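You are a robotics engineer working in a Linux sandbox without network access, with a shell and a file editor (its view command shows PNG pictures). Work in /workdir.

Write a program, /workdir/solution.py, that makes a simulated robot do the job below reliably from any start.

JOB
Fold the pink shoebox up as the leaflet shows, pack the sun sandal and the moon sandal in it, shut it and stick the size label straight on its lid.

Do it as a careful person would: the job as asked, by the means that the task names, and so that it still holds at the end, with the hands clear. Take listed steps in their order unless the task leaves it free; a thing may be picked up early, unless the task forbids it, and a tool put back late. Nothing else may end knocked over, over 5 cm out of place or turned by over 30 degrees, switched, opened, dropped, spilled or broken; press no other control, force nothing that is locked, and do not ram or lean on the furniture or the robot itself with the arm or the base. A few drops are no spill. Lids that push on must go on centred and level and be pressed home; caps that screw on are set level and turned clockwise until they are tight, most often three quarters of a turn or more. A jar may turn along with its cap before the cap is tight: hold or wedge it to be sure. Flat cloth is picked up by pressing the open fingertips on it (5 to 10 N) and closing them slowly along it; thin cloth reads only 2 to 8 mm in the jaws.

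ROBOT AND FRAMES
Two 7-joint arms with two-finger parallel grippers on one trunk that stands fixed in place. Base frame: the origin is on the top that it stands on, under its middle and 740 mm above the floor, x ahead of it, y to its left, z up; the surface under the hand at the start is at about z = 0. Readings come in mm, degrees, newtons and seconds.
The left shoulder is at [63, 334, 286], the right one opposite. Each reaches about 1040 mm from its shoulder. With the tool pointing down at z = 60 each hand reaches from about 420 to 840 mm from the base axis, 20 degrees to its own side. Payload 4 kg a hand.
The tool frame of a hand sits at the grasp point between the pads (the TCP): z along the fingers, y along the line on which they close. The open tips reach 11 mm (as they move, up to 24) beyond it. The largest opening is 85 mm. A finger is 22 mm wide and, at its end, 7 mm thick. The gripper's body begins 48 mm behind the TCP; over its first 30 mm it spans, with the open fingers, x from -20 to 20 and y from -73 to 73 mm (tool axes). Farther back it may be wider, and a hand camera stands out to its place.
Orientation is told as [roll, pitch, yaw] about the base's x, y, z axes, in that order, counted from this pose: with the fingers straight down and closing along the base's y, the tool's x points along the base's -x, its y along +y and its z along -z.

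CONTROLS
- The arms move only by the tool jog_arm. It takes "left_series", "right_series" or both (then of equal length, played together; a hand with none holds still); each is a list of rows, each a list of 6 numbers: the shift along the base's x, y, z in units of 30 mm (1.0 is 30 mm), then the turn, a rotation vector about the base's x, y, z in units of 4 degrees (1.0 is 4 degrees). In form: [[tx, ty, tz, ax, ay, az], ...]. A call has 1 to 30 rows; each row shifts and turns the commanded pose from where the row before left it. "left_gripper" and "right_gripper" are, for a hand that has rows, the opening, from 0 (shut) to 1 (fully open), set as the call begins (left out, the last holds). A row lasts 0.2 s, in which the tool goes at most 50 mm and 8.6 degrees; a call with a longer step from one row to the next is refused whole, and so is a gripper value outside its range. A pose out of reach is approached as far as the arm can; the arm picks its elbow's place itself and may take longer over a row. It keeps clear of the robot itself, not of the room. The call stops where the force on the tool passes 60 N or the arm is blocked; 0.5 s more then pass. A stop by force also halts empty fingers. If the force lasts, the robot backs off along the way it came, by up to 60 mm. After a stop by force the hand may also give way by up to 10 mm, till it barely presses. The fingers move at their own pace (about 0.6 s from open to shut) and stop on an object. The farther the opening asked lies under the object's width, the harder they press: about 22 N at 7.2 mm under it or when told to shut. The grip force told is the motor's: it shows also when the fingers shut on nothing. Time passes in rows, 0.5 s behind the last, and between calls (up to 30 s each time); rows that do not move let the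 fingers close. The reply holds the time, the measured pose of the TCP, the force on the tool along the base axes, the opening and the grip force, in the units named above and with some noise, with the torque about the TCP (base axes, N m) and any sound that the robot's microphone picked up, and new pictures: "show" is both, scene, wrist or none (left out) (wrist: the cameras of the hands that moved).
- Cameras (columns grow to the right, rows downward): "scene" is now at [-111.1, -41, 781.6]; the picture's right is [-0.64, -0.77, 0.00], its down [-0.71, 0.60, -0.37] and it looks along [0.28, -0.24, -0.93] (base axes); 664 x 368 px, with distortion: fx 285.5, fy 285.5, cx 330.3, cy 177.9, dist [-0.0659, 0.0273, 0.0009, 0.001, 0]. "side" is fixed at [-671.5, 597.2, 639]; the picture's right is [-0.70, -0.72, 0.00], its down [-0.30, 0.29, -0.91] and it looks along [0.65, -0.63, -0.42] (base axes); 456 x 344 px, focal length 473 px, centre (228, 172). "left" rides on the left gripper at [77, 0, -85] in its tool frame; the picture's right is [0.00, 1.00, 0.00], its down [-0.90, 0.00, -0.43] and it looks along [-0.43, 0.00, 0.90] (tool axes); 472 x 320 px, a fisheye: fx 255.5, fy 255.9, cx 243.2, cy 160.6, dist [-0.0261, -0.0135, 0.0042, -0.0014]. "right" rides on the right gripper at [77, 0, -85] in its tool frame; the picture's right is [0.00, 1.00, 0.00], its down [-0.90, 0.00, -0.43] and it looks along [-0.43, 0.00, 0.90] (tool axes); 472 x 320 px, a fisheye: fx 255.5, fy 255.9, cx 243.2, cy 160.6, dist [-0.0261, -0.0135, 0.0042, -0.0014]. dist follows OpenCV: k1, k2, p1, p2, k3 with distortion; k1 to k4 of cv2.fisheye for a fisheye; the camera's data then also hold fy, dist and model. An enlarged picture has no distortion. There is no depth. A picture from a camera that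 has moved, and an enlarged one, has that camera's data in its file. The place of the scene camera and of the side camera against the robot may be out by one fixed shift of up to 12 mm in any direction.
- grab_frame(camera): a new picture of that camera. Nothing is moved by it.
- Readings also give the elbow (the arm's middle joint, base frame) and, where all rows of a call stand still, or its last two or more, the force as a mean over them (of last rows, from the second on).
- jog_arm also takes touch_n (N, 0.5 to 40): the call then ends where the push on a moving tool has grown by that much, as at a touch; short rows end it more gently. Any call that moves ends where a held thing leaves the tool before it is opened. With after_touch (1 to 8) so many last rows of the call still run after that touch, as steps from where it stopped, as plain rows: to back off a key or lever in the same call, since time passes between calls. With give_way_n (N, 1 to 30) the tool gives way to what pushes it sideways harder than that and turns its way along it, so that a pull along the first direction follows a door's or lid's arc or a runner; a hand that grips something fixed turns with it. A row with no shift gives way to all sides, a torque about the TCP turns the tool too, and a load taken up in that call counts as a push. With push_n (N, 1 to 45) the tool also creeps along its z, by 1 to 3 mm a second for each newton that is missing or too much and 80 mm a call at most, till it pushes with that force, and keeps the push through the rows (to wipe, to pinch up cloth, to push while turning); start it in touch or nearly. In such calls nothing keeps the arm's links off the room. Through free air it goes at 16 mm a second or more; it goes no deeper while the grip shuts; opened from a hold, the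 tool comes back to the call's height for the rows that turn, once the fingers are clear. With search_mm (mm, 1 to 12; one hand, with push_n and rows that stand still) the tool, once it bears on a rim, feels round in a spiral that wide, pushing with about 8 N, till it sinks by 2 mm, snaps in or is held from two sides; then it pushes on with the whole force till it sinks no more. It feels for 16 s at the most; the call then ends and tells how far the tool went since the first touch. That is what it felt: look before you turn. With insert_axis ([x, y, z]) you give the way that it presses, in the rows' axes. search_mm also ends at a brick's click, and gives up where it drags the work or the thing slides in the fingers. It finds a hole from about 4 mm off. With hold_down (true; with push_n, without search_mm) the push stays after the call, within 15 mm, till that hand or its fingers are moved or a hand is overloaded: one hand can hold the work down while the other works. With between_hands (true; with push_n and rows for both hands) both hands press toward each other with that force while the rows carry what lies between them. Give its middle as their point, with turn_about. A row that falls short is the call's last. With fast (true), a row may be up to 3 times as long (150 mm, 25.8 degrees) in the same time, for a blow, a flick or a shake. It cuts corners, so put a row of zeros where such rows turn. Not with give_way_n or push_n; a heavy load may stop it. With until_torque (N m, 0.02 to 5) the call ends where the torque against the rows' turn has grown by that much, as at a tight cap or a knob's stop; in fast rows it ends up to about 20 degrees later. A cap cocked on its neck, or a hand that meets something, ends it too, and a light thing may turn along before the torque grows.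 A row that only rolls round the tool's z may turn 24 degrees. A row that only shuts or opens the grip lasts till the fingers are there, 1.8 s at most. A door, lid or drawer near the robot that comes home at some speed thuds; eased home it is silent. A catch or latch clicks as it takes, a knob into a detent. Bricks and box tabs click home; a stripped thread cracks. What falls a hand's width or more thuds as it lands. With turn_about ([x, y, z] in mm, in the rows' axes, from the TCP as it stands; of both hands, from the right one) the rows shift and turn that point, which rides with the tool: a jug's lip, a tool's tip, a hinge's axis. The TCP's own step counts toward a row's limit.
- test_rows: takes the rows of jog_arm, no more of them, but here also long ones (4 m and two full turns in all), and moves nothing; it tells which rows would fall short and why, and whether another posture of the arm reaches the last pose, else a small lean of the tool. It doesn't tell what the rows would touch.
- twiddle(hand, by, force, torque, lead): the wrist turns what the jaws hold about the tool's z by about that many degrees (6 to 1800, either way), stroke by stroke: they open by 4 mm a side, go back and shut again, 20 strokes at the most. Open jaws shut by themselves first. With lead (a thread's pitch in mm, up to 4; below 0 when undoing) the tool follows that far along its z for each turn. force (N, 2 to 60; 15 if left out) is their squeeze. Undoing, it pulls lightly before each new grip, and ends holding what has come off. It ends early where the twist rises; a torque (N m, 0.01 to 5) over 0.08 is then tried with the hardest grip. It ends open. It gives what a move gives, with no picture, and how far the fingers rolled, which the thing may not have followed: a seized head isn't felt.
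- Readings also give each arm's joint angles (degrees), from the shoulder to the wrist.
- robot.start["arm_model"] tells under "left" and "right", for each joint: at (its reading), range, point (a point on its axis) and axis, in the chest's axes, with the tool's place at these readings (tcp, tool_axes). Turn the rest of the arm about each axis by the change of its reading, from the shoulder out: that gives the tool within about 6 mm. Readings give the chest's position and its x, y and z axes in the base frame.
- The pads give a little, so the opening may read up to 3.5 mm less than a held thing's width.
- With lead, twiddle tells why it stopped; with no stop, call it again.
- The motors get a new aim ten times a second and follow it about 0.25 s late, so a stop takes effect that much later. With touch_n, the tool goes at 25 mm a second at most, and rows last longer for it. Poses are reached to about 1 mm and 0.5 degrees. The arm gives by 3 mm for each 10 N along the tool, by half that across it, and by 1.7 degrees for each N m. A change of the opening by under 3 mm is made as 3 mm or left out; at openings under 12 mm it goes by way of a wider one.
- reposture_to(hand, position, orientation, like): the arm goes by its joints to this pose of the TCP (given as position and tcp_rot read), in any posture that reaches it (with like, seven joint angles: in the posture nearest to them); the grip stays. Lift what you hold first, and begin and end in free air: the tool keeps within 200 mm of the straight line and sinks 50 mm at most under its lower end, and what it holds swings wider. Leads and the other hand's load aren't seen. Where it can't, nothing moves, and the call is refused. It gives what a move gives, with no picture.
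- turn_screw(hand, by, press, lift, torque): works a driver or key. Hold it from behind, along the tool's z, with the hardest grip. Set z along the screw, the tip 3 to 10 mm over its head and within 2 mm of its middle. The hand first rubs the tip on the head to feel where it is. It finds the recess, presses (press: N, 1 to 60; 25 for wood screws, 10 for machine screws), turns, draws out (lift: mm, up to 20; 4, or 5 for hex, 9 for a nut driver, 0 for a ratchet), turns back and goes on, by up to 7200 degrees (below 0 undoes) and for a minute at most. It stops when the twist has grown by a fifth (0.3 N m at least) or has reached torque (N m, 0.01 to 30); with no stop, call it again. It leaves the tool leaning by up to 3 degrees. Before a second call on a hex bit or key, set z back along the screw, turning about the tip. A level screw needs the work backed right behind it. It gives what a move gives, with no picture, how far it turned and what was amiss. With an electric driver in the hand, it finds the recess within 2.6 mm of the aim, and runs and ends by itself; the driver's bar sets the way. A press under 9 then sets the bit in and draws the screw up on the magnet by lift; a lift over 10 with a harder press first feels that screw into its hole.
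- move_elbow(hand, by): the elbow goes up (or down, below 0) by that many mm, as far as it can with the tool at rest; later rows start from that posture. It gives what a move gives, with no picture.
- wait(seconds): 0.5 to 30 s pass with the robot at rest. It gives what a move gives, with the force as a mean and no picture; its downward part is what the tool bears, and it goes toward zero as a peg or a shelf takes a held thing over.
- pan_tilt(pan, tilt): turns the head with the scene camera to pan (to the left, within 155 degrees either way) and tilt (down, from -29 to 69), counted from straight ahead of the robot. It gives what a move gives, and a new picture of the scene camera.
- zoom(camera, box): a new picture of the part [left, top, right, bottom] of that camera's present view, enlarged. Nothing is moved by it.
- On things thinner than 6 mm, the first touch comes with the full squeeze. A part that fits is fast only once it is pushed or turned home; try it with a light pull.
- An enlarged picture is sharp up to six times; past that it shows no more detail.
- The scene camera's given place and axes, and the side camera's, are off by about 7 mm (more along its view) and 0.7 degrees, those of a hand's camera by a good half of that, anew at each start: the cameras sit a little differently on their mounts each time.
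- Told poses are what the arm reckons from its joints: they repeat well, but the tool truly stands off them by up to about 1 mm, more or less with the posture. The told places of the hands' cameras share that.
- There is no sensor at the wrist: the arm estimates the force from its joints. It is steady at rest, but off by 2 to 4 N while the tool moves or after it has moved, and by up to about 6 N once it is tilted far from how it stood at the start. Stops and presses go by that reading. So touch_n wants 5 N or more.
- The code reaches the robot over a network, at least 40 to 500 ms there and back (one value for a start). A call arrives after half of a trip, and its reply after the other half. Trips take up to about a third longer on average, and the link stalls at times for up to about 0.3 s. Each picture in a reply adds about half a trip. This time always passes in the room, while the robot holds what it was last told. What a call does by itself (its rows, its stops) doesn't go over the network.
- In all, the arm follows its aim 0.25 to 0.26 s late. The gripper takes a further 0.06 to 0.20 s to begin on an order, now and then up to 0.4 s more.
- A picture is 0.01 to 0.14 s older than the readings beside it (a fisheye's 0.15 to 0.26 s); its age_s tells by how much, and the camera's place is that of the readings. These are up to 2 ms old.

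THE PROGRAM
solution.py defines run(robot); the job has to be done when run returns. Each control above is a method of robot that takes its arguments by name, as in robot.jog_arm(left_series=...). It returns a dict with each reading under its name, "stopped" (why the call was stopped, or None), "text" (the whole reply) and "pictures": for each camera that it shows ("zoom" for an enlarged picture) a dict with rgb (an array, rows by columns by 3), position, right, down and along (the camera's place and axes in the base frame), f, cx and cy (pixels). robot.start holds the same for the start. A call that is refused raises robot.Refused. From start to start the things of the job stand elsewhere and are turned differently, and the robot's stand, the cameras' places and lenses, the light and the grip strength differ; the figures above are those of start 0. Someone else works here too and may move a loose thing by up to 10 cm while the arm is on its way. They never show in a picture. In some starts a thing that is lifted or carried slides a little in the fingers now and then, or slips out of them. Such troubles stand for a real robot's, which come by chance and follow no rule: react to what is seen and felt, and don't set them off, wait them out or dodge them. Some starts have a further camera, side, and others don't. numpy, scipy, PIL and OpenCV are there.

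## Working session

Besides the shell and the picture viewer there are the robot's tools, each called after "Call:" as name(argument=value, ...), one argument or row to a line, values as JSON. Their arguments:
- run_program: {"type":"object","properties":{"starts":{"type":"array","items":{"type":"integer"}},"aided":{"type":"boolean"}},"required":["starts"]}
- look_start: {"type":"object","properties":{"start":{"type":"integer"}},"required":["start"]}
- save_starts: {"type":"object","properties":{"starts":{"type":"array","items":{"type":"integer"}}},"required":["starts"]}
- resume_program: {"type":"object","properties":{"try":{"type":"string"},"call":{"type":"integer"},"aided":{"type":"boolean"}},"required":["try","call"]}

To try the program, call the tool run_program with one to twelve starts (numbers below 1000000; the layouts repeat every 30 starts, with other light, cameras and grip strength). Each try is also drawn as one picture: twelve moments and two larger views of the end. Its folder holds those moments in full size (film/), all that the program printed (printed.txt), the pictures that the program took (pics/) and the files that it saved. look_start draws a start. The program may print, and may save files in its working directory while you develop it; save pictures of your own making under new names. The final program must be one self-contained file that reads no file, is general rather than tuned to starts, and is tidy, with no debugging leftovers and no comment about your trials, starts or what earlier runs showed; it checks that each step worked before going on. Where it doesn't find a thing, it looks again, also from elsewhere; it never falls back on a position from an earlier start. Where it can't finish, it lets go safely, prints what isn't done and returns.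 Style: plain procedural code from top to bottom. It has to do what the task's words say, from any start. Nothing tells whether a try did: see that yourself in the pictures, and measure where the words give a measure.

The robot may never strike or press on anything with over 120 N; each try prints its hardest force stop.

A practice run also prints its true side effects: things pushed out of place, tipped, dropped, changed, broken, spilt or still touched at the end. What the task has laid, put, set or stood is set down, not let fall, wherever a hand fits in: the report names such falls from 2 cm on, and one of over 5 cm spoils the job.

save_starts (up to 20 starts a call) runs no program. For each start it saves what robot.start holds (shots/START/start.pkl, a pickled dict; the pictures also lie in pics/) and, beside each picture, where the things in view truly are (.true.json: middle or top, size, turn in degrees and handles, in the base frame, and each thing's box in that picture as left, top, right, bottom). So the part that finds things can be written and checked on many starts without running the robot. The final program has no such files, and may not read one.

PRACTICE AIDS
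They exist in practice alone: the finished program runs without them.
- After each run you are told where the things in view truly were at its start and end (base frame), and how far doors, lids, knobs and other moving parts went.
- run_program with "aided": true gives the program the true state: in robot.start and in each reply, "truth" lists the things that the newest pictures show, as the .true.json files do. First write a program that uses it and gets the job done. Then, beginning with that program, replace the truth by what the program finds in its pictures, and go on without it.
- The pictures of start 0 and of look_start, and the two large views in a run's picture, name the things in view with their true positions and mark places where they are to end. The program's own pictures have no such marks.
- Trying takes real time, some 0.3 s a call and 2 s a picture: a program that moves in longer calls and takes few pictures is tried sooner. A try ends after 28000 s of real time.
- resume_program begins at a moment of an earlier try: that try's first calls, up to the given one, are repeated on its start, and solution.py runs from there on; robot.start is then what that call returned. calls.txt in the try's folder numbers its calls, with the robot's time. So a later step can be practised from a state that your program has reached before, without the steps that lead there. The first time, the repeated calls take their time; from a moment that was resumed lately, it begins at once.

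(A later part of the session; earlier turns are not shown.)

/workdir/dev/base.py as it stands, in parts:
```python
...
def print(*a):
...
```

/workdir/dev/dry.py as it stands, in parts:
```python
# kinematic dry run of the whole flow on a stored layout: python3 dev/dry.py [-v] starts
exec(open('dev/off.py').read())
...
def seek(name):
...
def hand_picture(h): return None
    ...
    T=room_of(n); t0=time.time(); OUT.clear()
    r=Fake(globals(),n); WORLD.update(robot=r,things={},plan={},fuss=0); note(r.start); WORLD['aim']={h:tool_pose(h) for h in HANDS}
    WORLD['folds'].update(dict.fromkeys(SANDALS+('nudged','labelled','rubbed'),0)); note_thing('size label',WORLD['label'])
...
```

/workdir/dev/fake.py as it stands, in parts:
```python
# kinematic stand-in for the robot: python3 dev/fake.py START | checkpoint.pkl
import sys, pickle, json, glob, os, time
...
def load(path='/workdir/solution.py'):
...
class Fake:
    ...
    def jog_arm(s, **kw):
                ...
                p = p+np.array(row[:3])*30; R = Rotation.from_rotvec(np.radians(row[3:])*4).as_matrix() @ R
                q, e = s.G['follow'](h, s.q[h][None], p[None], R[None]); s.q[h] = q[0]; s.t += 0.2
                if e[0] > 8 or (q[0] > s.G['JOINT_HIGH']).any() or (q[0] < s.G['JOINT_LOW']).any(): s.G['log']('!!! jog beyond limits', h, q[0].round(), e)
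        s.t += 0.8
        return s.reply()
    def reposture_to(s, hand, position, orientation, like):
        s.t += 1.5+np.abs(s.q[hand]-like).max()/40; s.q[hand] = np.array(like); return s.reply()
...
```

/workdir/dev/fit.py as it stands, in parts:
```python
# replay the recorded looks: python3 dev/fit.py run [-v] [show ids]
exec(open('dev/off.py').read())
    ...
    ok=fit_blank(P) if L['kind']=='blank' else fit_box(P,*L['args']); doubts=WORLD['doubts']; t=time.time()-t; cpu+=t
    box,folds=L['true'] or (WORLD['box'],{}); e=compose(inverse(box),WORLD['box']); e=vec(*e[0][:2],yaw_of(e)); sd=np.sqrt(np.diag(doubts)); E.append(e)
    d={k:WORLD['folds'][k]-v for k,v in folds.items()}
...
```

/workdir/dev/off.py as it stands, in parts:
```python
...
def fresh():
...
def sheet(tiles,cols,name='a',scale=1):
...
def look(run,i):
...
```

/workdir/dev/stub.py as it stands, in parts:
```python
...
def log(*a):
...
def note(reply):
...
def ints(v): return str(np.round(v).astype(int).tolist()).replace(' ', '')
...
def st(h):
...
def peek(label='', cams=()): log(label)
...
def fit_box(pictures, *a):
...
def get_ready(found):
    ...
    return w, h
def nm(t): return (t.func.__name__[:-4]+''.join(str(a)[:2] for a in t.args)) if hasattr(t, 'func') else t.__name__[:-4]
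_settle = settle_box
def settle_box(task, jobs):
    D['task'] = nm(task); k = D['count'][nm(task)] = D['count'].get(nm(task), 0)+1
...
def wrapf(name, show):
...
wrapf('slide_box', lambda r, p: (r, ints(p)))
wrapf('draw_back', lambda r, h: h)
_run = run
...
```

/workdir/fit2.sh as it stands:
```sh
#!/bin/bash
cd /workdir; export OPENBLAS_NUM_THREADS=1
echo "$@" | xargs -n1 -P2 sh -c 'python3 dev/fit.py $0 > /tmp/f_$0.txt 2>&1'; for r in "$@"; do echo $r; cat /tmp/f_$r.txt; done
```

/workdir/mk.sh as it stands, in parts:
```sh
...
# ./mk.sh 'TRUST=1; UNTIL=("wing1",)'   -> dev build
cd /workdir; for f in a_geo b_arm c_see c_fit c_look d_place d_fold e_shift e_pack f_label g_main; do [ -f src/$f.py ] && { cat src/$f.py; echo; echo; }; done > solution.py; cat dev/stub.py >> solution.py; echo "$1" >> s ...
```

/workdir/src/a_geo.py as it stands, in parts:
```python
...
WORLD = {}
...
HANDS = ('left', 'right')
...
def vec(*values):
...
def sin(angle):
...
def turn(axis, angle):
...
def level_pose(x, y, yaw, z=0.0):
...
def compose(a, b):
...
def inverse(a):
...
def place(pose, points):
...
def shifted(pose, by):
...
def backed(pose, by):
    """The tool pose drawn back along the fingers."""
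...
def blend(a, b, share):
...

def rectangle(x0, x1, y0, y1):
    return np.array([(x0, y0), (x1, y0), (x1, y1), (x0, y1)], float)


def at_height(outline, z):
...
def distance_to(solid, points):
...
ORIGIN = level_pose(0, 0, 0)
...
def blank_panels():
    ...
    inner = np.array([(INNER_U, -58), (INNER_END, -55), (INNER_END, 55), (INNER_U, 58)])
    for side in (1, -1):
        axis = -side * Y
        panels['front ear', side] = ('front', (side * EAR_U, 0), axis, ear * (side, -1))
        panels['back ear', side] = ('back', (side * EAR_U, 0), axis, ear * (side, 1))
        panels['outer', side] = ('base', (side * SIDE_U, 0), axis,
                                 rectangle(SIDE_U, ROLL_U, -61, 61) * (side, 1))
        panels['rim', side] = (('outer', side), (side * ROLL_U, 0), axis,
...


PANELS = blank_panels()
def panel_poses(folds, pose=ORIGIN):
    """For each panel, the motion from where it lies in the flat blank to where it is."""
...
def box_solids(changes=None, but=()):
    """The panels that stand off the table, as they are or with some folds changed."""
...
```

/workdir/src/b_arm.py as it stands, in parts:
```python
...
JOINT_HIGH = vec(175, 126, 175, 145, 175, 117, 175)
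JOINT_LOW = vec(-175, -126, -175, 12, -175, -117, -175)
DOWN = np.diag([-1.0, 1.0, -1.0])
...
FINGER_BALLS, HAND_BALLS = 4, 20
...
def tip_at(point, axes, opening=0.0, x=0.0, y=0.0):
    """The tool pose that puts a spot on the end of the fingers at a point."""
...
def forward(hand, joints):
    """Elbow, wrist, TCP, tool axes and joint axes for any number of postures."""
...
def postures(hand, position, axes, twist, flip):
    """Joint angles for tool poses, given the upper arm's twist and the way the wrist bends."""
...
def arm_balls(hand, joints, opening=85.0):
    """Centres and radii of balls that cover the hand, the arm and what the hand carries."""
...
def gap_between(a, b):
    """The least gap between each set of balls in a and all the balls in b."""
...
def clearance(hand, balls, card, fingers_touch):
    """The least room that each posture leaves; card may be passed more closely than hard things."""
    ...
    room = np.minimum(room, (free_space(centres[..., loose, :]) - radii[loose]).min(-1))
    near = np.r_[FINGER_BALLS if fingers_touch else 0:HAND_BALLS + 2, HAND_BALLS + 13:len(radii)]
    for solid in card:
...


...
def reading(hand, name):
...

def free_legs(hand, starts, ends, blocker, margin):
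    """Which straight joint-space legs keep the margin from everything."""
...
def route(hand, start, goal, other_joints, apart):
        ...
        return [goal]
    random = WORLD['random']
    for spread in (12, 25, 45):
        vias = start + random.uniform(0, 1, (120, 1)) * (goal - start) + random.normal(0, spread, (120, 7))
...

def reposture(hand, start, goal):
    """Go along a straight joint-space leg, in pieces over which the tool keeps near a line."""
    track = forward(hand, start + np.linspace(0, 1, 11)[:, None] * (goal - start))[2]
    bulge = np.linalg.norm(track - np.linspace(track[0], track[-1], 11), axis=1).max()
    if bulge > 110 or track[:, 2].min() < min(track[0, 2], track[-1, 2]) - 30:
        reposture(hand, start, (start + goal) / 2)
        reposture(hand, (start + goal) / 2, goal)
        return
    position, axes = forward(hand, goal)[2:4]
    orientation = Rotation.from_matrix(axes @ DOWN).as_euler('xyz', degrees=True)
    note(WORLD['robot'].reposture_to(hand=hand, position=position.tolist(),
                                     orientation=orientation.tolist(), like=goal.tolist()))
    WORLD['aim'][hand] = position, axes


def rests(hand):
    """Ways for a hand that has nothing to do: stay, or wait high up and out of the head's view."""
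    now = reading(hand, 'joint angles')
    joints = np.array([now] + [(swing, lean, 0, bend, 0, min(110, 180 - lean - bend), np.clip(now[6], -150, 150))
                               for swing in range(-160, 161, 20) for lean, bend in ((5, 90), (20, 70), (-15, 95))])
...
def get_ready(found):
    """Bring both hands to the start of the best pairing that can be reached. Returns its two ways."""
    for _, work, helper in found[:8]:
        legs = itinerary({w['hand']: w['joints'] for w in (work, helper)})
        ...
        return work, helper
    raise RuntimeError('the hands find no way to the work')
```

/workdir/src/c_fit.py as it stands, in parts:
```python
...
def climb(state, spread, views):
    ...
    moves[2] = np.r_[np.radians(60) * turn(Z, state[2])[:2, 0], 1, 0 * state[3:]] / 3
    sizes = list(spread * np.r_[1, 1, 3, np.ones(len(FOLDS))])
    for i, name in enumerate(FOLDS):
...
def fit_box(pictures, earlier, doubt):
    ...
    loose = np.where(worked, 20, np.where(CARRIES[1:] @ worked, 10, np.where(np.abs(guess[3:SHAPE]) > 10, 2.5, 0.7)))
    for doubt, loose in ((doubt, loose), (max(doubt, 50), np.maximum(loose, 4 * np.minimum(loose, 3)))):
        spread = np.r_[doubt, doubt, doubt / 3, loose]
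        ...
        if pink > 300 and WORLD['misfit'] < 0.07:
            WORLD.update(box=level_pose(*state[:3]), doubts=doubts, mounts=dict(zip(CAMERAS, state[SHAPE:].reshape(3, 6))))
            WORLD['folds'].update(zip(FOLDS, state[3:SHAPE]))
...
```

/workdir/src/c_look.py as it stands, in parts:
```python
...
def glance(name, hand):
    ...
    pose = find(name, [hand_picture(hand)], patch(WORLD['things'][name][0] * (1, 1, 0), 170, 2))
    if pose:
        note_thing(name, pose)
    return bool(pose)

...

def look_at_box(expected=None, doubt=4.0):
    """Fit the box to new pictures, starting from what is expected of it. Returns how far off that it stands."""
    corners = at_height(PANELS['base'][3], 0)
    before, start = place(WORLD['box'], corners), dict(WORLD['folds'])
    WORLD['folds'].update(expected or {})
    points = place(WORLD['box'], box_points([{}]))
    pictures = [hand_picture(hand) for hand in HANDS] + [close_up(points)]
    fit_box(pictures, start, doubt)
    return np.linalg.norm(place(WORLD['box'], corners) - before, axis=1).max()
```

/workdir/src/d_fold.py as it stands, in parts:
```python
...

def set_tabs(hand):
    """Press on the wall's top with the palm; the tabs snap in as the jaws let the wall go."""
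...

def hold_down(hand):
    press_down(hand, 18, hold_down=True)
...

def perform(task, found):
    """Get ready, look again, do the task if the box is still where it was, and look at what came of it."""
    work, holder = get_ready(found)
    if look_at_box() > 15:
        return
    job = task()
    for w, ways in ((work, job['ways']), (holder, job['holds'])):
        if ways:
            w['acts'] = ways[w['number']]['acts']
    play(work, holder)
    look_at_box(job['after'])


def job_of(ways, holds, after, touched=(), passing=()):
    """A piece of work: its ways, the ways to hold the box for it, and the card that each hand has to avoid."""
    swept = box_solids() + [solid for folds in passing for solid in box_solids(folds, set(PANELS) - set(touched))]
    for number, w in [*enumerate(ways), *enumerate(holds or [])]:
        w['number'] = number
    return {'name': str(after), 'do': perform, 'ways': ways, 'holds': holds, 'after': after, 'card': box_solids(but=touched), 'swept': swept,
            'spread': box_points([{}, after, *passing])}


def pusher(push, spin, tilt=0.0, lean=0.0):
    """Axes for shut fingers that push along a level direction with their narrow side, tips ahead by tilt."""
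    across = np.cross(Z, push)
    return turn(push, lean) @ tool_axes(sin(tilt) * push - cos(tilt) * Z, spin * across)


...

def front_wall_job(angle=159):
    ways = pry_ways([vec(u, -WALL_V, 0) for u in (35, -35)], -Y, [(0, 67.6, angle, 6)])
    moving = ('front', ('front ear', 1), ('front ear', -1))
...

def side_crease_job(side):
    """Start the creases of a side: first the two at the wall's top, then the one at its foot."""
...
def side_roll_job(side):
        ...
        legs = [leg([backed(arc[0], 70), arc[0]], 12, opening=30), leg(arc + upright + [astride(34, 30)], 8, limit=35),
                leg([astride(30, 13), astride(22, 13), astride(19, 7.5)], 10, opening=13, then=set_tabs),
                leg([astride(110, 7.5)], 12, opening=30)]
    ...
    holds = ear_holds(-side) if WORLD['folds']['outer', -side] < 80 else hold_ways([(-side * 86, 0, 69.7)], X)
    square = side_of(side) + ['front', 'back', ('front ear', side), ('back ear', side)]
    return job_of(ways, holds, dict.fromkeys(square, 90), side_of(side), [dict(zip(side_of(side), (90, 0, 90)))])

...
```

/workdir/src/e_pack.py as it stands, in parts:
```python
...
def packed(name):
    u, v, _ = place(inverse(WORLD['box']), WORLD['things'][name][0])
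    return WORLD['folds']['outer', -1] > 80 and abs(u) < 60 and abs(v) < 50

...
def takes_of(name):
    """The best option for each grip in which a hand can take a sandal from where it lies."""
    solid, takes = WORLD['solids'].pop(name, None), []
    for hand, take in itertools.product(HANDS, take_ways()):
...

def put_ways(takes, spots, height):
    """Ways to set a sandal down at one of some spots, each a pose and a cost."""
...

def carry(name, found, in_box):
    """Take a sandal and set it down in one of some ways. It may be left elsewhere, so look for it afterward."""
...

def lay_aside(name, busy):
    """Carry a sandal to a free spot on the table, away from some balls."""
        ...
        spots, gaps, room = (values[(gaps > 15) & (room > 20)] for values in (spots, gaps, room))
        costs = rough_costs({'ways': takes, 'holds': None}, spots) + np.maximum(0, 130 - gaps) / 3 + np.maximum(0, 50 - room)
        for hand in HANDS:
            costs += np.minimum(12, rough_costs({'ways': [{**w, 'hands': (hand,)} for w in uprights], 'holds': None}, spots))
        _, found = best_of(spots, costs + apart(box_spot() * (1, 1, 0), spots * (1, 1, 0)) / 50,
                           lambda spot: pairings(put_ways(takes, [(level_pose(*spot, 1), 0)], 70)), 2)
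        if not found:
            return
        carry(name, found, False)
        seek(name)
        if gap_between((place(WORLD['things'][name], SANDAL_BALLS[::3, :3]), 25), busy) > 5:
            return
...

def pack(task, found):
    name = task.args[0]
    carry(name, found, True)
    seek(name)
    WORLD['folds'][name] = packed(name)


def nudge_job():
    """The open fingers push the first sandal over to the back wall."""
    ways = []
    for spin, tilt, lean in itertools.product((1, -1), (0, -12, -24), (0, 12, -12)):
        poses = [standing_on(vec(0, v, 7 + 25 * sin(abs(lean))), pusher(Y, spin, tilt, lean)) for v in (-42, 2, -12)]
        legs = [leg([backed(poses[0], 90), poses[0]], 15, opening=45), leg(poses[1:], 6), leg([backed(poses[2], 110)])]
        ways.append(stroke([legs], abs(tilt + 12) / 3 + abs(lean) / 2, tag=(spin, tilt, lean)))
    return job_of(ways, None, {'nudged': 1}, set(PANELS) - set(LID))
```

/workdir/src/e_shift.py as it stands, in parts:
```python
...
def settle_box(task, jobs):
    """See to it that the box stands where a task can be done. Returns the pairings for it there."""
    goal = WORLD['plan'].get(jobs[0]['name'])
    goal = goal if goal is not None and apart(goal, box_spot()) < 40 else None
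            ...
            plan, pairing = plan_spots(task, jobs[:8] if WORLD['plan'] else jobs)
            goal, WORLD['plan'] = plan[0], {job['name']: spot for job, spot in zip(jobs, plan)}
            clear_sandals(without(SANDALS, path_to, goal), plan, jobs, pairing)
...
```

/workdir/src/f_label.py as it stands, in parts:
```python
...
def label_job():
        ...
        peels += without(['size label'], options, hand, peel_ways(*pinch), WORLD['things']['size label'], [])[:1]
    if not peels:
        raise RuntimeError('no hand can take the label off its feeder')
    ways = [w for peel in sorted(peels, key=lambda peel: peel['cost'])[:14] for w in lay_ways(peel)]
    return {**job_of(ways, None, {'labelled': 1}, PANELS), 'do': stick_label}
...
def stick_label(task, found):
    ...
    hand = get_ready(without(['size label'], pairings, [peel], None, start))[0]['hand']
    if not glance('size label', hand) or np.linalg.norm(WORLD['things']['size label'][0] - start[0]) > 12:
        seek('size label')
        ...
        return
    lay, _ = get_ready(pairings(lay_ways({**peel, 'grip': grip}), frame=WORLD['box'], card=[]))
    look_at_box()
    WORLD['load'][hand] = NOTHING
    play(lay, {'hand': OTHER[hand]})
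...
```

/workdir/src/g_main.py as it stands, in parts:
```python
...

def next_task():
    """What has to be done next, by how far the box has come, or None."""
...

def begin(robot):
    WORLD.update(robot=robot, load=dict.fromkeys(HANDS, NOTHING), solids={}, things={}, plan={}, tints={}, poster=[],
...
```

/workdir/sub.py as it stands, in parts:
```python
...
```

```bash
cd /workdir && cat >> dev/off.py <<'EOF'
def draw_map(extra=()):
    im=np.zeros(GRID.shape[:2]+(3,),np.uint8); im[distance_to(WORLD['table'],GRID)<0]=(70,100,150); im[WORLD['elbow room']==0]=(160,100,40)
    for k,s in WORLD['solids'].items(): im[distance_to(s,GRID+20*Z)<0]=(200,0,0) if k in SANDALS else (120,120,120)
    im[covered([place(p,at_height(PANELS[n][3],0))[:,:2] for n,p in panel_poses(WORLD['folds'],WORLD['box']).items()])]=(255,170,190)
    im[beside_posts(GRID+30*Z)<0]=255
    return im[::-1,::-1].transpose(1,0,2)[50:-70,50:-50].copy()
EOF
cat > dev/t9.py <<'EOF'
exec(open('dev/off.py').read())
tiles=[]
for f in sys.argv[1:]:
    fresh(); WORLD.update(pickle.load(open(f'runs/{f}.pkl','rb'))['W']); tiles.append(draw_map())
sheet(tiles,3)
EOF
python3 dev/t9.py 059_start5/at42 059_start5/at419 059_start0/at390
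```

```text
(421, 1323, 3)
```

View /workdir/pics/a.png

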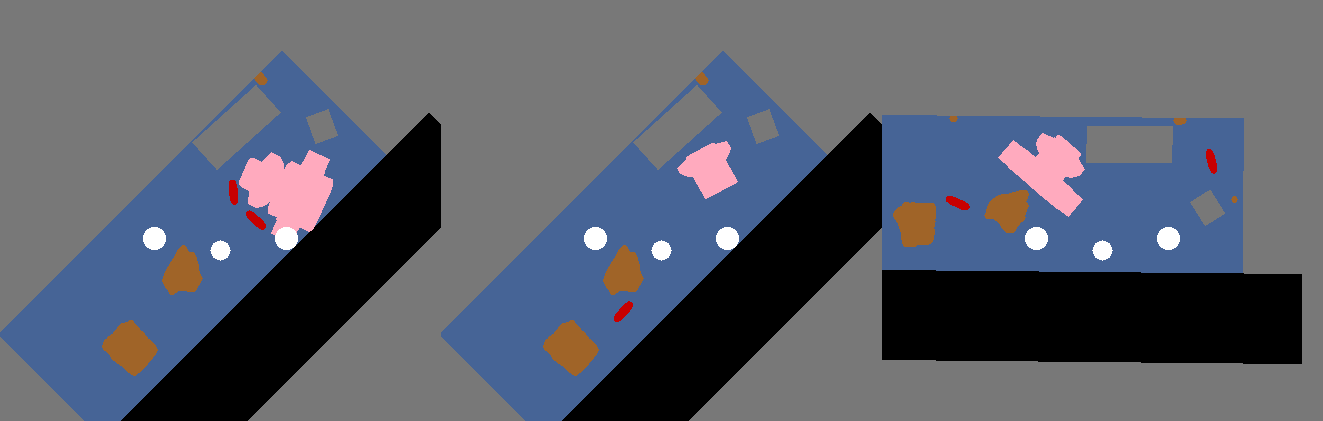

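```bash
cd /workdir && cat > dev/t9.py <<'EOF'
exec(open('dev/off.py').read())
sys.path.insert(0,'dev'); from fake import Fake
f='runs/059_start5/at419.pkl'; log=print
fresh(); WORLD.update(pickle.load(open(f,'rb'))['W']); WORLD['robot']=Fake(globals(),f)
def glance(*a): return True
def look_at_box(*a): return 0
task=next_task(); found=pairings_at(box_spot(),task)
_r=route
def route(hand,start,goal,o,a):
    r=_r(hand,start,goal,o,a); e=arm_balls(hand,np.array([start,goal]),43); print(hand,start.round(),goal.round(),clearance(hand,e,box_solids(),False),r and len(r)); return r
carry('moon sandal',found,True)
EOF
python3 dev/t9.py 2>&1 | cut -c1-170 | head -14
```

```text
left [ 58.  58.  -2.  44. -10.  78.  91.] [ 159.   26.   -0.  113.   -0.   42. -117.] [78.4 71.2] None
right [-17.   5.   4.  90.  -0.  85. -34.] [-17.   5.   4.  90.  -0.  85. -34.] [168.4 168.4] []
left [ 58.  58.  -2.  44. -10.  78.  91.] [ 159.   26.   -0.  113.   -0.   42. -117.] [78.4 71.2] None
left [ 58.  58.  -2.  44. -10.  78.  91.] [60. 20.  0. 70.  0. 90. 91.] [ 78.4 120.4] 1
right [-17.   5.   4.  90.  -0.  85. -34.] [-17.   5.   4.  90.  -0.  85. -34.] [168.4 168.4] []
left [60. 20.  0. 70.  0. 90. 91.] [ 159.   26.   -0.  113.   -0.   42. -117.] [120.4  71.2] 3
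left [ 159.   28.    0.  114.   -0.   38. -117.] [ 55.  59.   0.  38. -16.  85.   9.] [45.6 72. ] None
right [-17.   5.   4.  90.  -0.  85. -34.] [-17.   5.   4.  90.  -0.  85. -34.] [168.4 168.4] []
left [ 159.   28.    0.  114.   -0.   38. -117.] [ 55.  59.   0.  38. -16.  85.   9.] [45.6 72. ] None
left [ 159.   28.    0.  114.   -0.   38. -117.] [ 159.   28.    0.  114.   -0.   38. -117.] [45.6 45.6] []
right [-17.   5.   4.  90.  -0.  85. -34.] [-17.   5.   4.  90.  -0.  85. -34.] [168.4 168.4] []
left [ 159.   28.    0.  114.   -0.   38. -117.] [ 55.  59.   0.  38. -16.  85.   9.] [45.6 72. ] None
left [ 159.   28.    0.  114.   -0.   38. -117.] [ 63.  61.  30.  38. -41.  90.  17.] [45.6 72. ] None
right [-17.   5.   4.  90.  -0.  85. -34.] [-17.   5.   4.  90.  -0.  85. -34.] [168.4 168.4] []
```

```bash
cd /workdir && python3 - <<'EOF'
from sub import *
between('b_arm',"    random = WORLD['random']\n    for spread in","def reposture",'''    random, trees = WORLD['random'], ([[start]], [[goal]])
    for spread in (12, 25, 40, 40, 55, 55):
        vias = start + random.uniform(0, 1, (500, 1)) * (goal - start) + random.normal(0, spread, (500, 7))
        vias = np.clip(vias - vec(0, spread / 2, 0, spread / 2, 0, 0, 0), JOINT_LOW + 8, JOINT_HIGH - 8)
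        vias = vias[(vias[:, 1] > -40) & (np.abs(vias[:, 5]) > 12) & (elbow_room(hand, vias, blocker) > margin + 10)]
        vias = vias[np.argsort(joint_span(start, vias) + joint_span(vias, goal))[:80]]
        out, back = (branches(hand, tree, vias, blocker, margin) for tree in trees)
        for i in sorted(set(out) & set(back), key=lambda i: (len(out[i] + back[i]), i))[:1]:
            return out[i][1:] + back[i][-2::-1]
    return None


def branches(hand, tree, vias, blocker, margin):
    """Grow a tree of paths to postures, from its root or else from its nearest end. Returns the new paths by posture."""
    nearest, paths = joint_span(vias[:, None], np.array([path[-1] for path in tree])).argmin(1), {}
    for origins in (nearest, 0 * nearest)[:1 + nearest.any()]:
        free = free_legs(hand, np.array([tree[i][-1] for i in origins]), vias, blocker, margin) if len(vias) else []
        paths.update({i: tree[origins[i]] + [vias[i]] for i in np.nonzero(free)[0]})
    tree += paths.values()
    return paths


''')
between('b_arm',"def free_legs","def route",'''def elbow_room(hand, joints, blocker):
    """How far the arm, as it is now, would be from everything in each of some postures."""
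    balls = arm_balls(hand, joints, float(reading(hand, 'opening')))
    return np.minimum(clearance(hand, balls, box_solids(), False), gap_between(balls, blocker))


def free_legs(hand, starts, ends, blocker, margin):
    """Which straight joint-space legs keep the margin from everything."""
    starts, ends = np.broadcast_arrays(np.atleast_2d(starts), np.atleast_2d(ends))
    free = np.ones(len(starts), bool)
    for count in (7, int(joint_span(starts, ends).max() / 4) + 3):
        if free.any():
            joints = starts[free, None] + np.linspace(0, 1, count)[1:, None] * (ends - starts)[free, None]
            free[free] = elbow_room(hand, joints, blocker).min(1) > margin
    return free


''')
sub('b_arm',"""    near = np.r_[FINGER""","""    if len(WORLD['load'][hand]):
        room = np.minimum(room, 10 - distance_to(WORLD['table'], centres[..., HAND_BALLS + 13:, :]).max(-1))
    near = np.r_[FINGER""")
between('b_arm',"def reposture","def rests",'''def reposture(hand, start, goal):
    """Go along a straight joint-space leg, in pieces over which the tool keeps near a line. Returns whether it arrived."""
    track = forward(hand, start + np.linspace(0, 1, 11)[:, None] * (goal - start))[2]
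    bulge = np.linalg.norm(track - np.linspace(track[0], track[-1], 11), axis=1).max()
    if bulge < 110 and track[:, 2].min() > min(track[0, 2], track[-1, 2]) - 30:
        position, axes = forward(hand, goal)[2:4]
        orientation = Rotation.from_matrix(axes @ DOWN).as_euler('xyz', degrees=True)
        try:
            stopped = note(WORLD['robot'].reposture_to(hand=hand, position=position.tolist(),
                                                       orientation=orientation.tolist(), like=goal.tolist()))['stopped']
            WORLD['aim'][hand] = tool_pose(hand) if stopped else (position, axes)
            return not stopped
        except WORLD['robot'].Refused:
            if joint_span(start, goal) < 30:
                return False
    return reposture(hand, start, (start + goal) / 2) and reposture(hand, (start + goal) / 2, goal)


''')
between('b_arm',"    for _, work, helper in found[:8]:","    raise RuntimeError('the hands find",'''    for _, work, helper in found[:1] + found[:6]:
        legs = itinerary({w['hand']: w['joints'] for w in (work, helper)})
        if legs is not None and all(reposture(*part) for part in legs):
            return work, helper
''')
# fit: lock finished sides
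sub('c_fit',"    for doubt, loose in ((doubt, loose), (max(doubt, 50), np.maximum(loose, 4 * np.minimum(loose, 3)))):","""    loose[[FOLDS.index(name) for side in (1, -1) if earlier['outer', side] > 80 for name in squared_by(side)]] = 0.01
    for doubt, loose in ((doubt, loose), (max(doubt, 50), np.maximum(loose, 4 * np.minimum(loose, 3)))):""")
sub('c_fit',"""            return True
    return False""","""            for side in (1, -1):
                if WORLD['folds']['outer', side] > 80:
                    WORLD['folds'].update(dict.fromkeys(squared_by(side), 90))
            doubts[:SHAPE] = doubts[:, :SHAPE] = 0
            return True
    return False""")
sub('c_fit',"            WORLD.update(box=level_pose(*state[:3]), doubts=doubts,","            WORLD['sd'] = np.sqrt(np.diag(doubts))\n            WORLD.update(box=level_pose(*state[:3]), doubts=doubts,")
sub('dev/fit.py',"sd=np.sqrt(np.diag(doubts))","sd=WORLD.get('sd',np.zeros(40))")
sub('c_fit',"sizes = list(spread * np.r_[1, 1, 3, np.ones(len(FOLDS))])","sizes = [max(9, spread[0])] * 3 + list(spread[3:])")
sub('d_fold',"square = side_of(side) + ['front', 'back', ('front ear', side), ('back ear', side)]\n    return job_of(ways, holds, dict.fromkeys(square, 90), side_of","return job_of(ways, holds, dict.fromkeys(squared_by(side), 90), side_of")
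sub('d_fold',"def side_crease_job",'''def squared_by(side):
    """The folds that a finished side holds at a right angle."""
    return side_of(side) + ['front', 'back', ('front ear', side), ('back ear', side)]


def side_crease_job''')
between('d_fold',"def set_tabs","def hold_down",'''def set_tabs(out, hand):
    """Press on the wall's top with the palm, each time a little elsewhere, until the tabs click into their slots."""
    clicks, pose = WORLD['clicks'], WORLD['aim'][hand]
    for outward in (1.5, 3, 0, 4.5):
        move(hand, [shifted(pose, WORLD['box'][1] @ out * outward)], opening=7.5)
        pause(0.5)
        peek('   shut ' + st(hand), (hand,))
        press_down(hand, 42)
        peek('   pressed ' + st(hand), (hand,))
        set_opening(hand, 13)
        WORLD['aim'][hand] = tool_pose(hand)
        peek('   opened ' + st(hand) + str(pose[0] - tool_pose(hand)[0]), (hand,))
        if WORLD['clicks'] > clicks:
            break


''')
sub('d_fold',"then=set_tabs","then=partial(set_tabs, out)")
between('e_pack',"def nudge_job","",'''def nudge_job():
    """The fingers spread between the front wall and the first sandal, which moves it over to the back wall."""
    ways = []
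    for spin, tilt in itertools.product((0, 180), (0, 15, -15, 28, -28)):
        axes = turn(X, -24) @ turn(Y, tilt) @ turn(Z, spin) @ DOWN
        shut = standing_on(vec(0, -42, 7), axes)
        legs = [leg([backed(shut, 100), shut], 15, opening=0)]
        ways.append(stroke([legs], abs(tilt) / 3, tag=(spin, tilt)))
    return job_of(ways, None, {'nudged': 1}, set(PANELS) - set(LID))
''')
EOF
python3 dev/t9.py 2>&1 | cut -c1-170 | head -8;  ./fit2.sh 059_start5 059_start0
```

```text
left [ 58.  58.  -2.  44. -10.  78.  91.] [ 159.   26.   -0.  113.   -0.   42. -117.] [78.4 71.2] 3
right [-17.   5.   4.  90.  -0.  85. -34.] [-17.   5.   4.  90.  -0.  85. -34.] [168.4 168.4] []
left [ 159.   28.    0.  114.   -0.   38. -117.] [ 55.  59.   0.  38. -16.  85.   9.] [45.6 72. ] 4
right [-17.   5.   4.  90.  -0.  85. -34.] [-17.   5.   4.  90.  -0.  85. -34.] [168.4 168.4] []
059_start5
mounts [0. 0. 0. 0. 0. 0.] [-1.  -0.8 -2.2  0.  -0.  -0.1] [ 1.  -0.7  1.8 -0.1  0.1  0.1]
33 side_roll1  [-0.5 -0.6 -0.2] sd [0.8 0.9 0.2] mis0.016 0.9s be-+23(10)
rms [0.8 0.6 0.2] mean [-0.2 -0.1 -0.1] fold rms 1.39 n 34 cpu 7 mounts [-6.1  1.6 -7.1  0.2 -0.1  0.5] [-2.4 -0.9 -3.7 -0.   0.3 -0.3] [ 0.9 -1.4  0.2 -0.3  0.1 -0.3]
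059_start0
mounts [0. 0. 0. 0. 0. 0.] [-1.2 -0.4  2.4  0.  -0.1 -0.2] [ 0.2 -2.1  7.1  0.1 -0.   0.1]
26 front_wall  [0.8 2.5 0.2] sd [1.  1.1 0.2] mis0.010 0.1s 
43 earfr-1  [-0.6  3.4  0.1] sd [1.2 1.3 0.3] mis0.013 0.1s 
54 side_roll1  [-0.3 -0.8 -0.1] sd [0.8 0.9 0.2] mis0.006 1.0s fe++18(7) be++34(6)
56 side_roll1  [0.5 0.7 0. ] sd [0.8 0.8 0.2] mis0.007 0.7s be-+8(4)
62 packsu  [-2.4  1.6 -0.7] sd [0.9 0.9 0.3] mis0.008 0.1s 
rms [0.9 1.  0.2] mean [-0.4  0.4 -0.1] fold rms 1.63 n 61 cpu 10 mounts [-1.3  7.3 12.4 -0.3  0.1 -0.5] [-1.4 -0.   2.8  0.  -0.3  0.4] [-0.3 -2.5  7.8  0.  -0.3  0.7]
```

```bash
cd /workdir && python3 - <<'EOF'
from sub import *
between('e_pack',"def carry","def lay_aside",'''def set_down(hand, puts, in_box):
    """Set the held sandal down in one of some ways. Returns where, or None if it was lost on the way."""
    put = line_up(puts) if in_box else get_ready(pairings(puts))[0]
    frame = WORLD['box'] if in_box else ORIGIN
    above, below = (compose(frame, pose) for pose in put['poses'])
    if reading(hand, 'opening') < 32:
        return None
    move(hand, [above, blend(above, below, 0.35)], 15)
    move(hand, [below], 5, touch_n=12)
    if tool_pose(hand)[0][2] > below[0][2] + 28 and reading(hand, 'opening') > 32:
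        move(hand, [above], 15)
        raise RuntimeError('something is in the way of the sandal')
    WORLD['load'][hand] = NOTHING
    set_opening(hand, float(reading(hand, 'opening')) + 9)
    move(hand, [above], 10)
    return compose(frame, put['spot'])


def carry(name, found, in_box):
    """Take a sandal and set it down in one of some ways, or else where it was. Returns whether it got there."""
    take, start = found[0][1]['take'], WORLD['things'][name]
    hand = get_ready(without([name], pairings, [take], None, start))[0]['hand']
    if not glance(name, hand) or strayed(WORLD['things'][name], start, SANDAL) > 20:
        return False
    start = WORLD['things'][name]
    above, grip, lifted = (compose(start, pose) for pose in take['poses'])
    if not (move(hand, [above, backed(grip, 35)], 15, 62) or move(hand, [grip], 5, touch_n=15)):
        set_opening(hand, 28)
        pause(0.5)
    if not 34 < reading(hand, 'opening') < 52:
        move(hand, [WORLD['aim'][hand]] * 4 + [above], 15, 62)
        return False
    del WORLD['solids'][name]
    WORLD['load'][hand] = np.c_[place(inverse(take['grip']), SANDAL_BALLS[:, :3]), SANDAL_BALLS[:, 3]]
    move(hand, [lifted], 15)
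    try:
        spot = set_down(hand, [put for _, put, _ in found if put['take'] is take], in_box)
    except RuntimeError:
        spot = None
        set_down(hand, put_ways([take], [(start, 0)], 70), False)
    WORLD['load'][hand] = NOTHING
    note_thing(name, spot or start)
    return bool(spot)


''')
sub('e_pack',"""        carry(name, found, False)
        seek(name)
""","""        carry(name, found, False)
        seek(name)
""")
sub('e_pack',"np.maximum(0, 130 - gaps) / 3","np.maximum(0, 110 - gaps) / 4")
sub('e_pack',"        _, found = best_of(spots, costs + apart(box_spot() * (1, 1, 0), spots * (1, 1, 0)) / 50,\n                           lambda","        costs += apart(spots * (1, 1, 0), np.array([WORLD['box'][0], WORLD['things'][name][0]])).sum(1) / 25\n        _, found = best_of(spots, costs, lambda")
sub('e_pack',"abs(u) < 60 and abs(v) < 50","abs(u) < 95 and abs(v) < 70")
between('e_pack',"    solid, takes = WORLD","def put_ways",'''    return [{**take, 'hands': (hand,), 'cost': found['cost']} for hand, take in itertools.product(HANDS, take_ways())
            for found in without([name], options, hand, [take], WORLD['things'][name], box_solids())[:1]]


''')
between('e_pack',"def pack(task","",'''def pack(task, found):
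    if not carry(task[1], found, True):
        seek(task[1])
    WORLD['folds'][task[1]] = packed(task[1])


def nudge_job():
    """The fingers spread between the front wall and the first sandal, which moves it over to the back wall."""
    ways = []
    for spin, tilt in itertools.product((0, 180), (0, 12, -12, 24, -24)):
        shut = tip_at(vec(0, -43, 14 + 11 * sin(abs(tilt))), turn(X, -17) @ turn(Y, tilt) @ turn(Z, spin) @ DOWN)
        legs = [leg([backed(shut, 110), backed(shut, 40)], 15, opening=0), leg([shut], 5, limit=15)]
        legs += [leg([shut], opening=opening) for opening in (20, 34, 45, 20)] + [leg([backed(shut, 110)])]
        ways.append(stroke([legs], abs(tilt) / 3, tag=(spin, tilt)))
    return {**job_of(ways, None, {'nudged': 1}, set(PANELS) - set(LID)), 'do': nudge}


def nudge(task, found):
    perform(task, found)
    glance(SANDALS[0], found[0][1]['hand'])
''')
between('d_fold',"def perform","def job_of",'''def perform(task, found):
    """Get ready, look again, do the task if the box is still as it was, and look at what came of it."""
    work, holder = get_ready(found)
    if look_at_box() > 15 or next_task() != task:
        return
    job = job_for(task)
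    for w, ways in ((work, job['ways']), (holder, job['holds'])):
        if ways:
            w['acts'] = ways[w['number']]['acts']
    play(work, holder)
    look_at_box(job['after'], 8)


def line_up(ways):
    """Bring a laden hand to the start of one of some ways on the box, and anew if the box is then seen elsewhere."""
    for _ in range(3):
        work, _ = get_ready(pairings(ways, None, WORLD['box'], []))
        if look_at_box() < 15:
            return work
    raise RuntimeError('the box does not stay in its place')


def job_for(task):
    return {**task[0](*task[1:]), 'task': task}


''')
sub('d_fold',"'name': str(after), ","")
sub('d_fold',"def front_wall_job(angle=159):","def front_wall_job(angle=163):")
sub('d_fold',"(0, 67.6, angle, 6)","(0, 67.6, angle, 8)")
sub('d_place',"job = task()","job = job_for(task)")
sub('e_shift',"def settle_box(task, jobs):","def settle_box(task, jobs):")
sub('e_shift',"get(jobs[0]['name'])","get(task)")
sub('e_shift',"{job['name']: spot","{job['task']: spot")
sub('a_geo',"def rectangle",'''def strayed(a, b, outline):
    """How far the corners of an outline in one pose are, at the most, from where they are in another."""
    return np.linalg.norm(place(a, at_height(outline, 0)) - place(b, at_height(outline, 0)), axis=1).max()


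def rectangle''')
sub('c_look',"""    if pose:
        note_thing(name, pose)
""","""    if pose and name in SANDALS and pose[1][:, 0] @ WORLD['things'][name][1][:, 0] < 0:
        pose = compose(pose, level_pose(0, 0, 180))
    if pose:
        note_thing(name, pose)
""")
between('c_look',"def look_at_box","",'''def look_at_box(expected=None, doubt=4.0):
    """Fit the box to new pictures, starting from what is expected of it. Returns how far off that it stands,
    or infinity if the hands had to leave their places for a better look."""
    before, earlier = WORLD['box'], dict(WORLD['folds'])
    WORLD['folds'].update(expected or {})
    points = place(before, box_points([{}]))
    pictures = [hand_picture(hand) for hand in HANDS] + [close_up(points)]
    if fit_box(pictures, earlier, doubt):
        return strayed(WORLD['box'], before, PANELS['base'][3])
    pictures = []
    for hands in (HANDS, HANDS, HANDS):
        pictures += look_over(points.mean(0), 380, hands, pictures)
        if len(pictures) > 1 and fit_box(pictures, earlier, 70):
            return np.inf
    WORLD['folds'] = earlier
    raise RuntimeError('the box cannot be made out')
''')
sub('f_label',"np.linalg.norm(WORLD['things']['size label'][0] - start[0]) > 12","strayed(WORLD['things']['size label'], start, LABEL) > 15")
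sub('f_label',"""    lay, _ = get_ready(pairings(lay_ways({**peel, 'grip': grip}), frame=WORLD['box'], card=[]))
    look_at_box()
""","""    lay = line_up(lay_ways({**peel, 'grip': grip}))
""")
between('g_main',"def next_task","def begin",'''def tasks_left():
    """What has still to be done by how far the box has come, in order. A task is a job's maker and its arguments."""
    folds = WORLD['folds']
    ears_in = {wall: max(folds[wall + ' ear', side] for side in (1, -1)) > 30 for wall in ('front', 'back')}
    if folds['front'] < 84 and not ears_in['front'] and WORLD.get('front first', 1):
        yield front_wall_job,
    if folds['back'] < 52 and not ears_in['back']:
        yield tuck_lift_job if folds['tuck'] < 45 and folds['back'] < 10 else back_wall_job,
    if folds['front'] < 84 and not ears_in['front']:
        yield front_wall_job,
    for side, wall in itertools.product((1, -1), ('front', 'back')):
        if folds['outer', side] < 25 and folds[wall + ' ear', side] < 62:
            yield ear_job, wall, side
    for side in (1, -1):
        if folds['outer', side] < 80:
            yield side_crease_job if folds['outer', side] < 25 else side_roll_job, side
    if not folds['sun sandal']:
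        yield pack_job, 'sun sandal'
    if not folds['moon sandal']:
        yield (pack_job, 'moon sandal') if folds['nudged'] else (nudge_job,)
    for side in (1, -1):
        if folds['wing', side] < 80 and folds['lid'] < 0:
            yield wing_job, side
    if folds['lid'] < 86:
        yield raise_lid_job if folds['lid'] < 0 else tuck_in_job if folds['lid'] < 58 else press_lid_job,
    if not folds['rubbed']:
        yield rub_job if folds['labelled'] else label_job,


def next_task():
    return next(tasks_left(), None)


def coming_jobs():
    """The jobs that are left, each as it will be if those before it go well."""
    folds, jobs = dict(WORLD['folds']), []
    while next_task():
        jobs.append(job_for(next_task()))
        WORLD['folds'].update(jobs[-1]['after'])
    WORLD['folds'] = folds
    return jobs[:1] + [job for job in jobs[1:] if job['ways']]


def work():
    for _ in range(60):
        task = next_task()
        if not task:
            return
        jobs = coming_jobs()
        jobs[0]['do'](task, settle_box(task, jobs))


''')
sub('f_label',"""    if not peels:
        raise RuntimeError('no hand can take the label off its feeder')
""","")
for f in ('dev/stub.py','dev/dry.py'):
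    between(f,"def nm(t)","\n","def nm(t): return t[0].__name__[:-4]+''.join(str(a)[:2] for a in t[1:])")
sub('dev/dry.py',"plan={},fuss=0)","plan={},fuss=0); WORLD['front first']='-b' not in sys.argv")
sub('dev/fake.py',"if e[0] > 8 or","if e[0] > 30 or")
sub('dev/fake.py',"s.q[h] = q[0]; s.t","s.q[h] = s.G['follow'](h, q, p[None], R[None])[0][0]; s.t")
sub('dev/stub.py',"wrapf('draw_back'","""_move = move
def move(hand, poses, *a, **k):
    r = _move(hand, poses, *a, **k)
    if r == 'it fell short': log('   fell short', hand, ints(tool_pose(hand)[0]-poses[-1][0]), ints(reading(hand, 'joint angles')))
    return r
wrapf('draw_back'""")
EOF
export OPENBLAS_NUM_THREADS=1; (python3 dev/dry.py -b 5 0 1 2 3 2>&1 | cut -c1-200 > /tmp/d5.txt &); python3 dev/dry.py 5 0 1 2 3 2>&1 | cut -c1-200; sleep 15; cat /tmp/d5.txt
```

```text
5 FAIL tuck_in the hands find no way to the work F P P D 30 37 45 25 41 F S 11 10 30 47 54 42 42 16 32 18 19 25 F t693 cpu60
0 ok F P P D D 40 28 F 39 71 F S 13 23 15 33 47 26 26 F S 31 9 31 35 42 7 19 7 F 35 4 t880 cpu79
1 ok F P P D D 29 34 52 48 39 F S 20 10 40 51 F S 24 51 46 17 31 F S 13 56 12 12 10 11 6 t859 cpu73
2 FAIL tuck_in the hands find no way to the work F P P D D D 30 34 F S S 43 75 20 17 F S 20 24 70 30 F S 19 F 58 15 F S 41 62 18 27 F t776 cpu72
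3 ok F P P D D D 25 33 71 14 16 11 10 33 15 21 17 56 16 42 13 19 9 17 8 F 29 6 t849 cpu53
```

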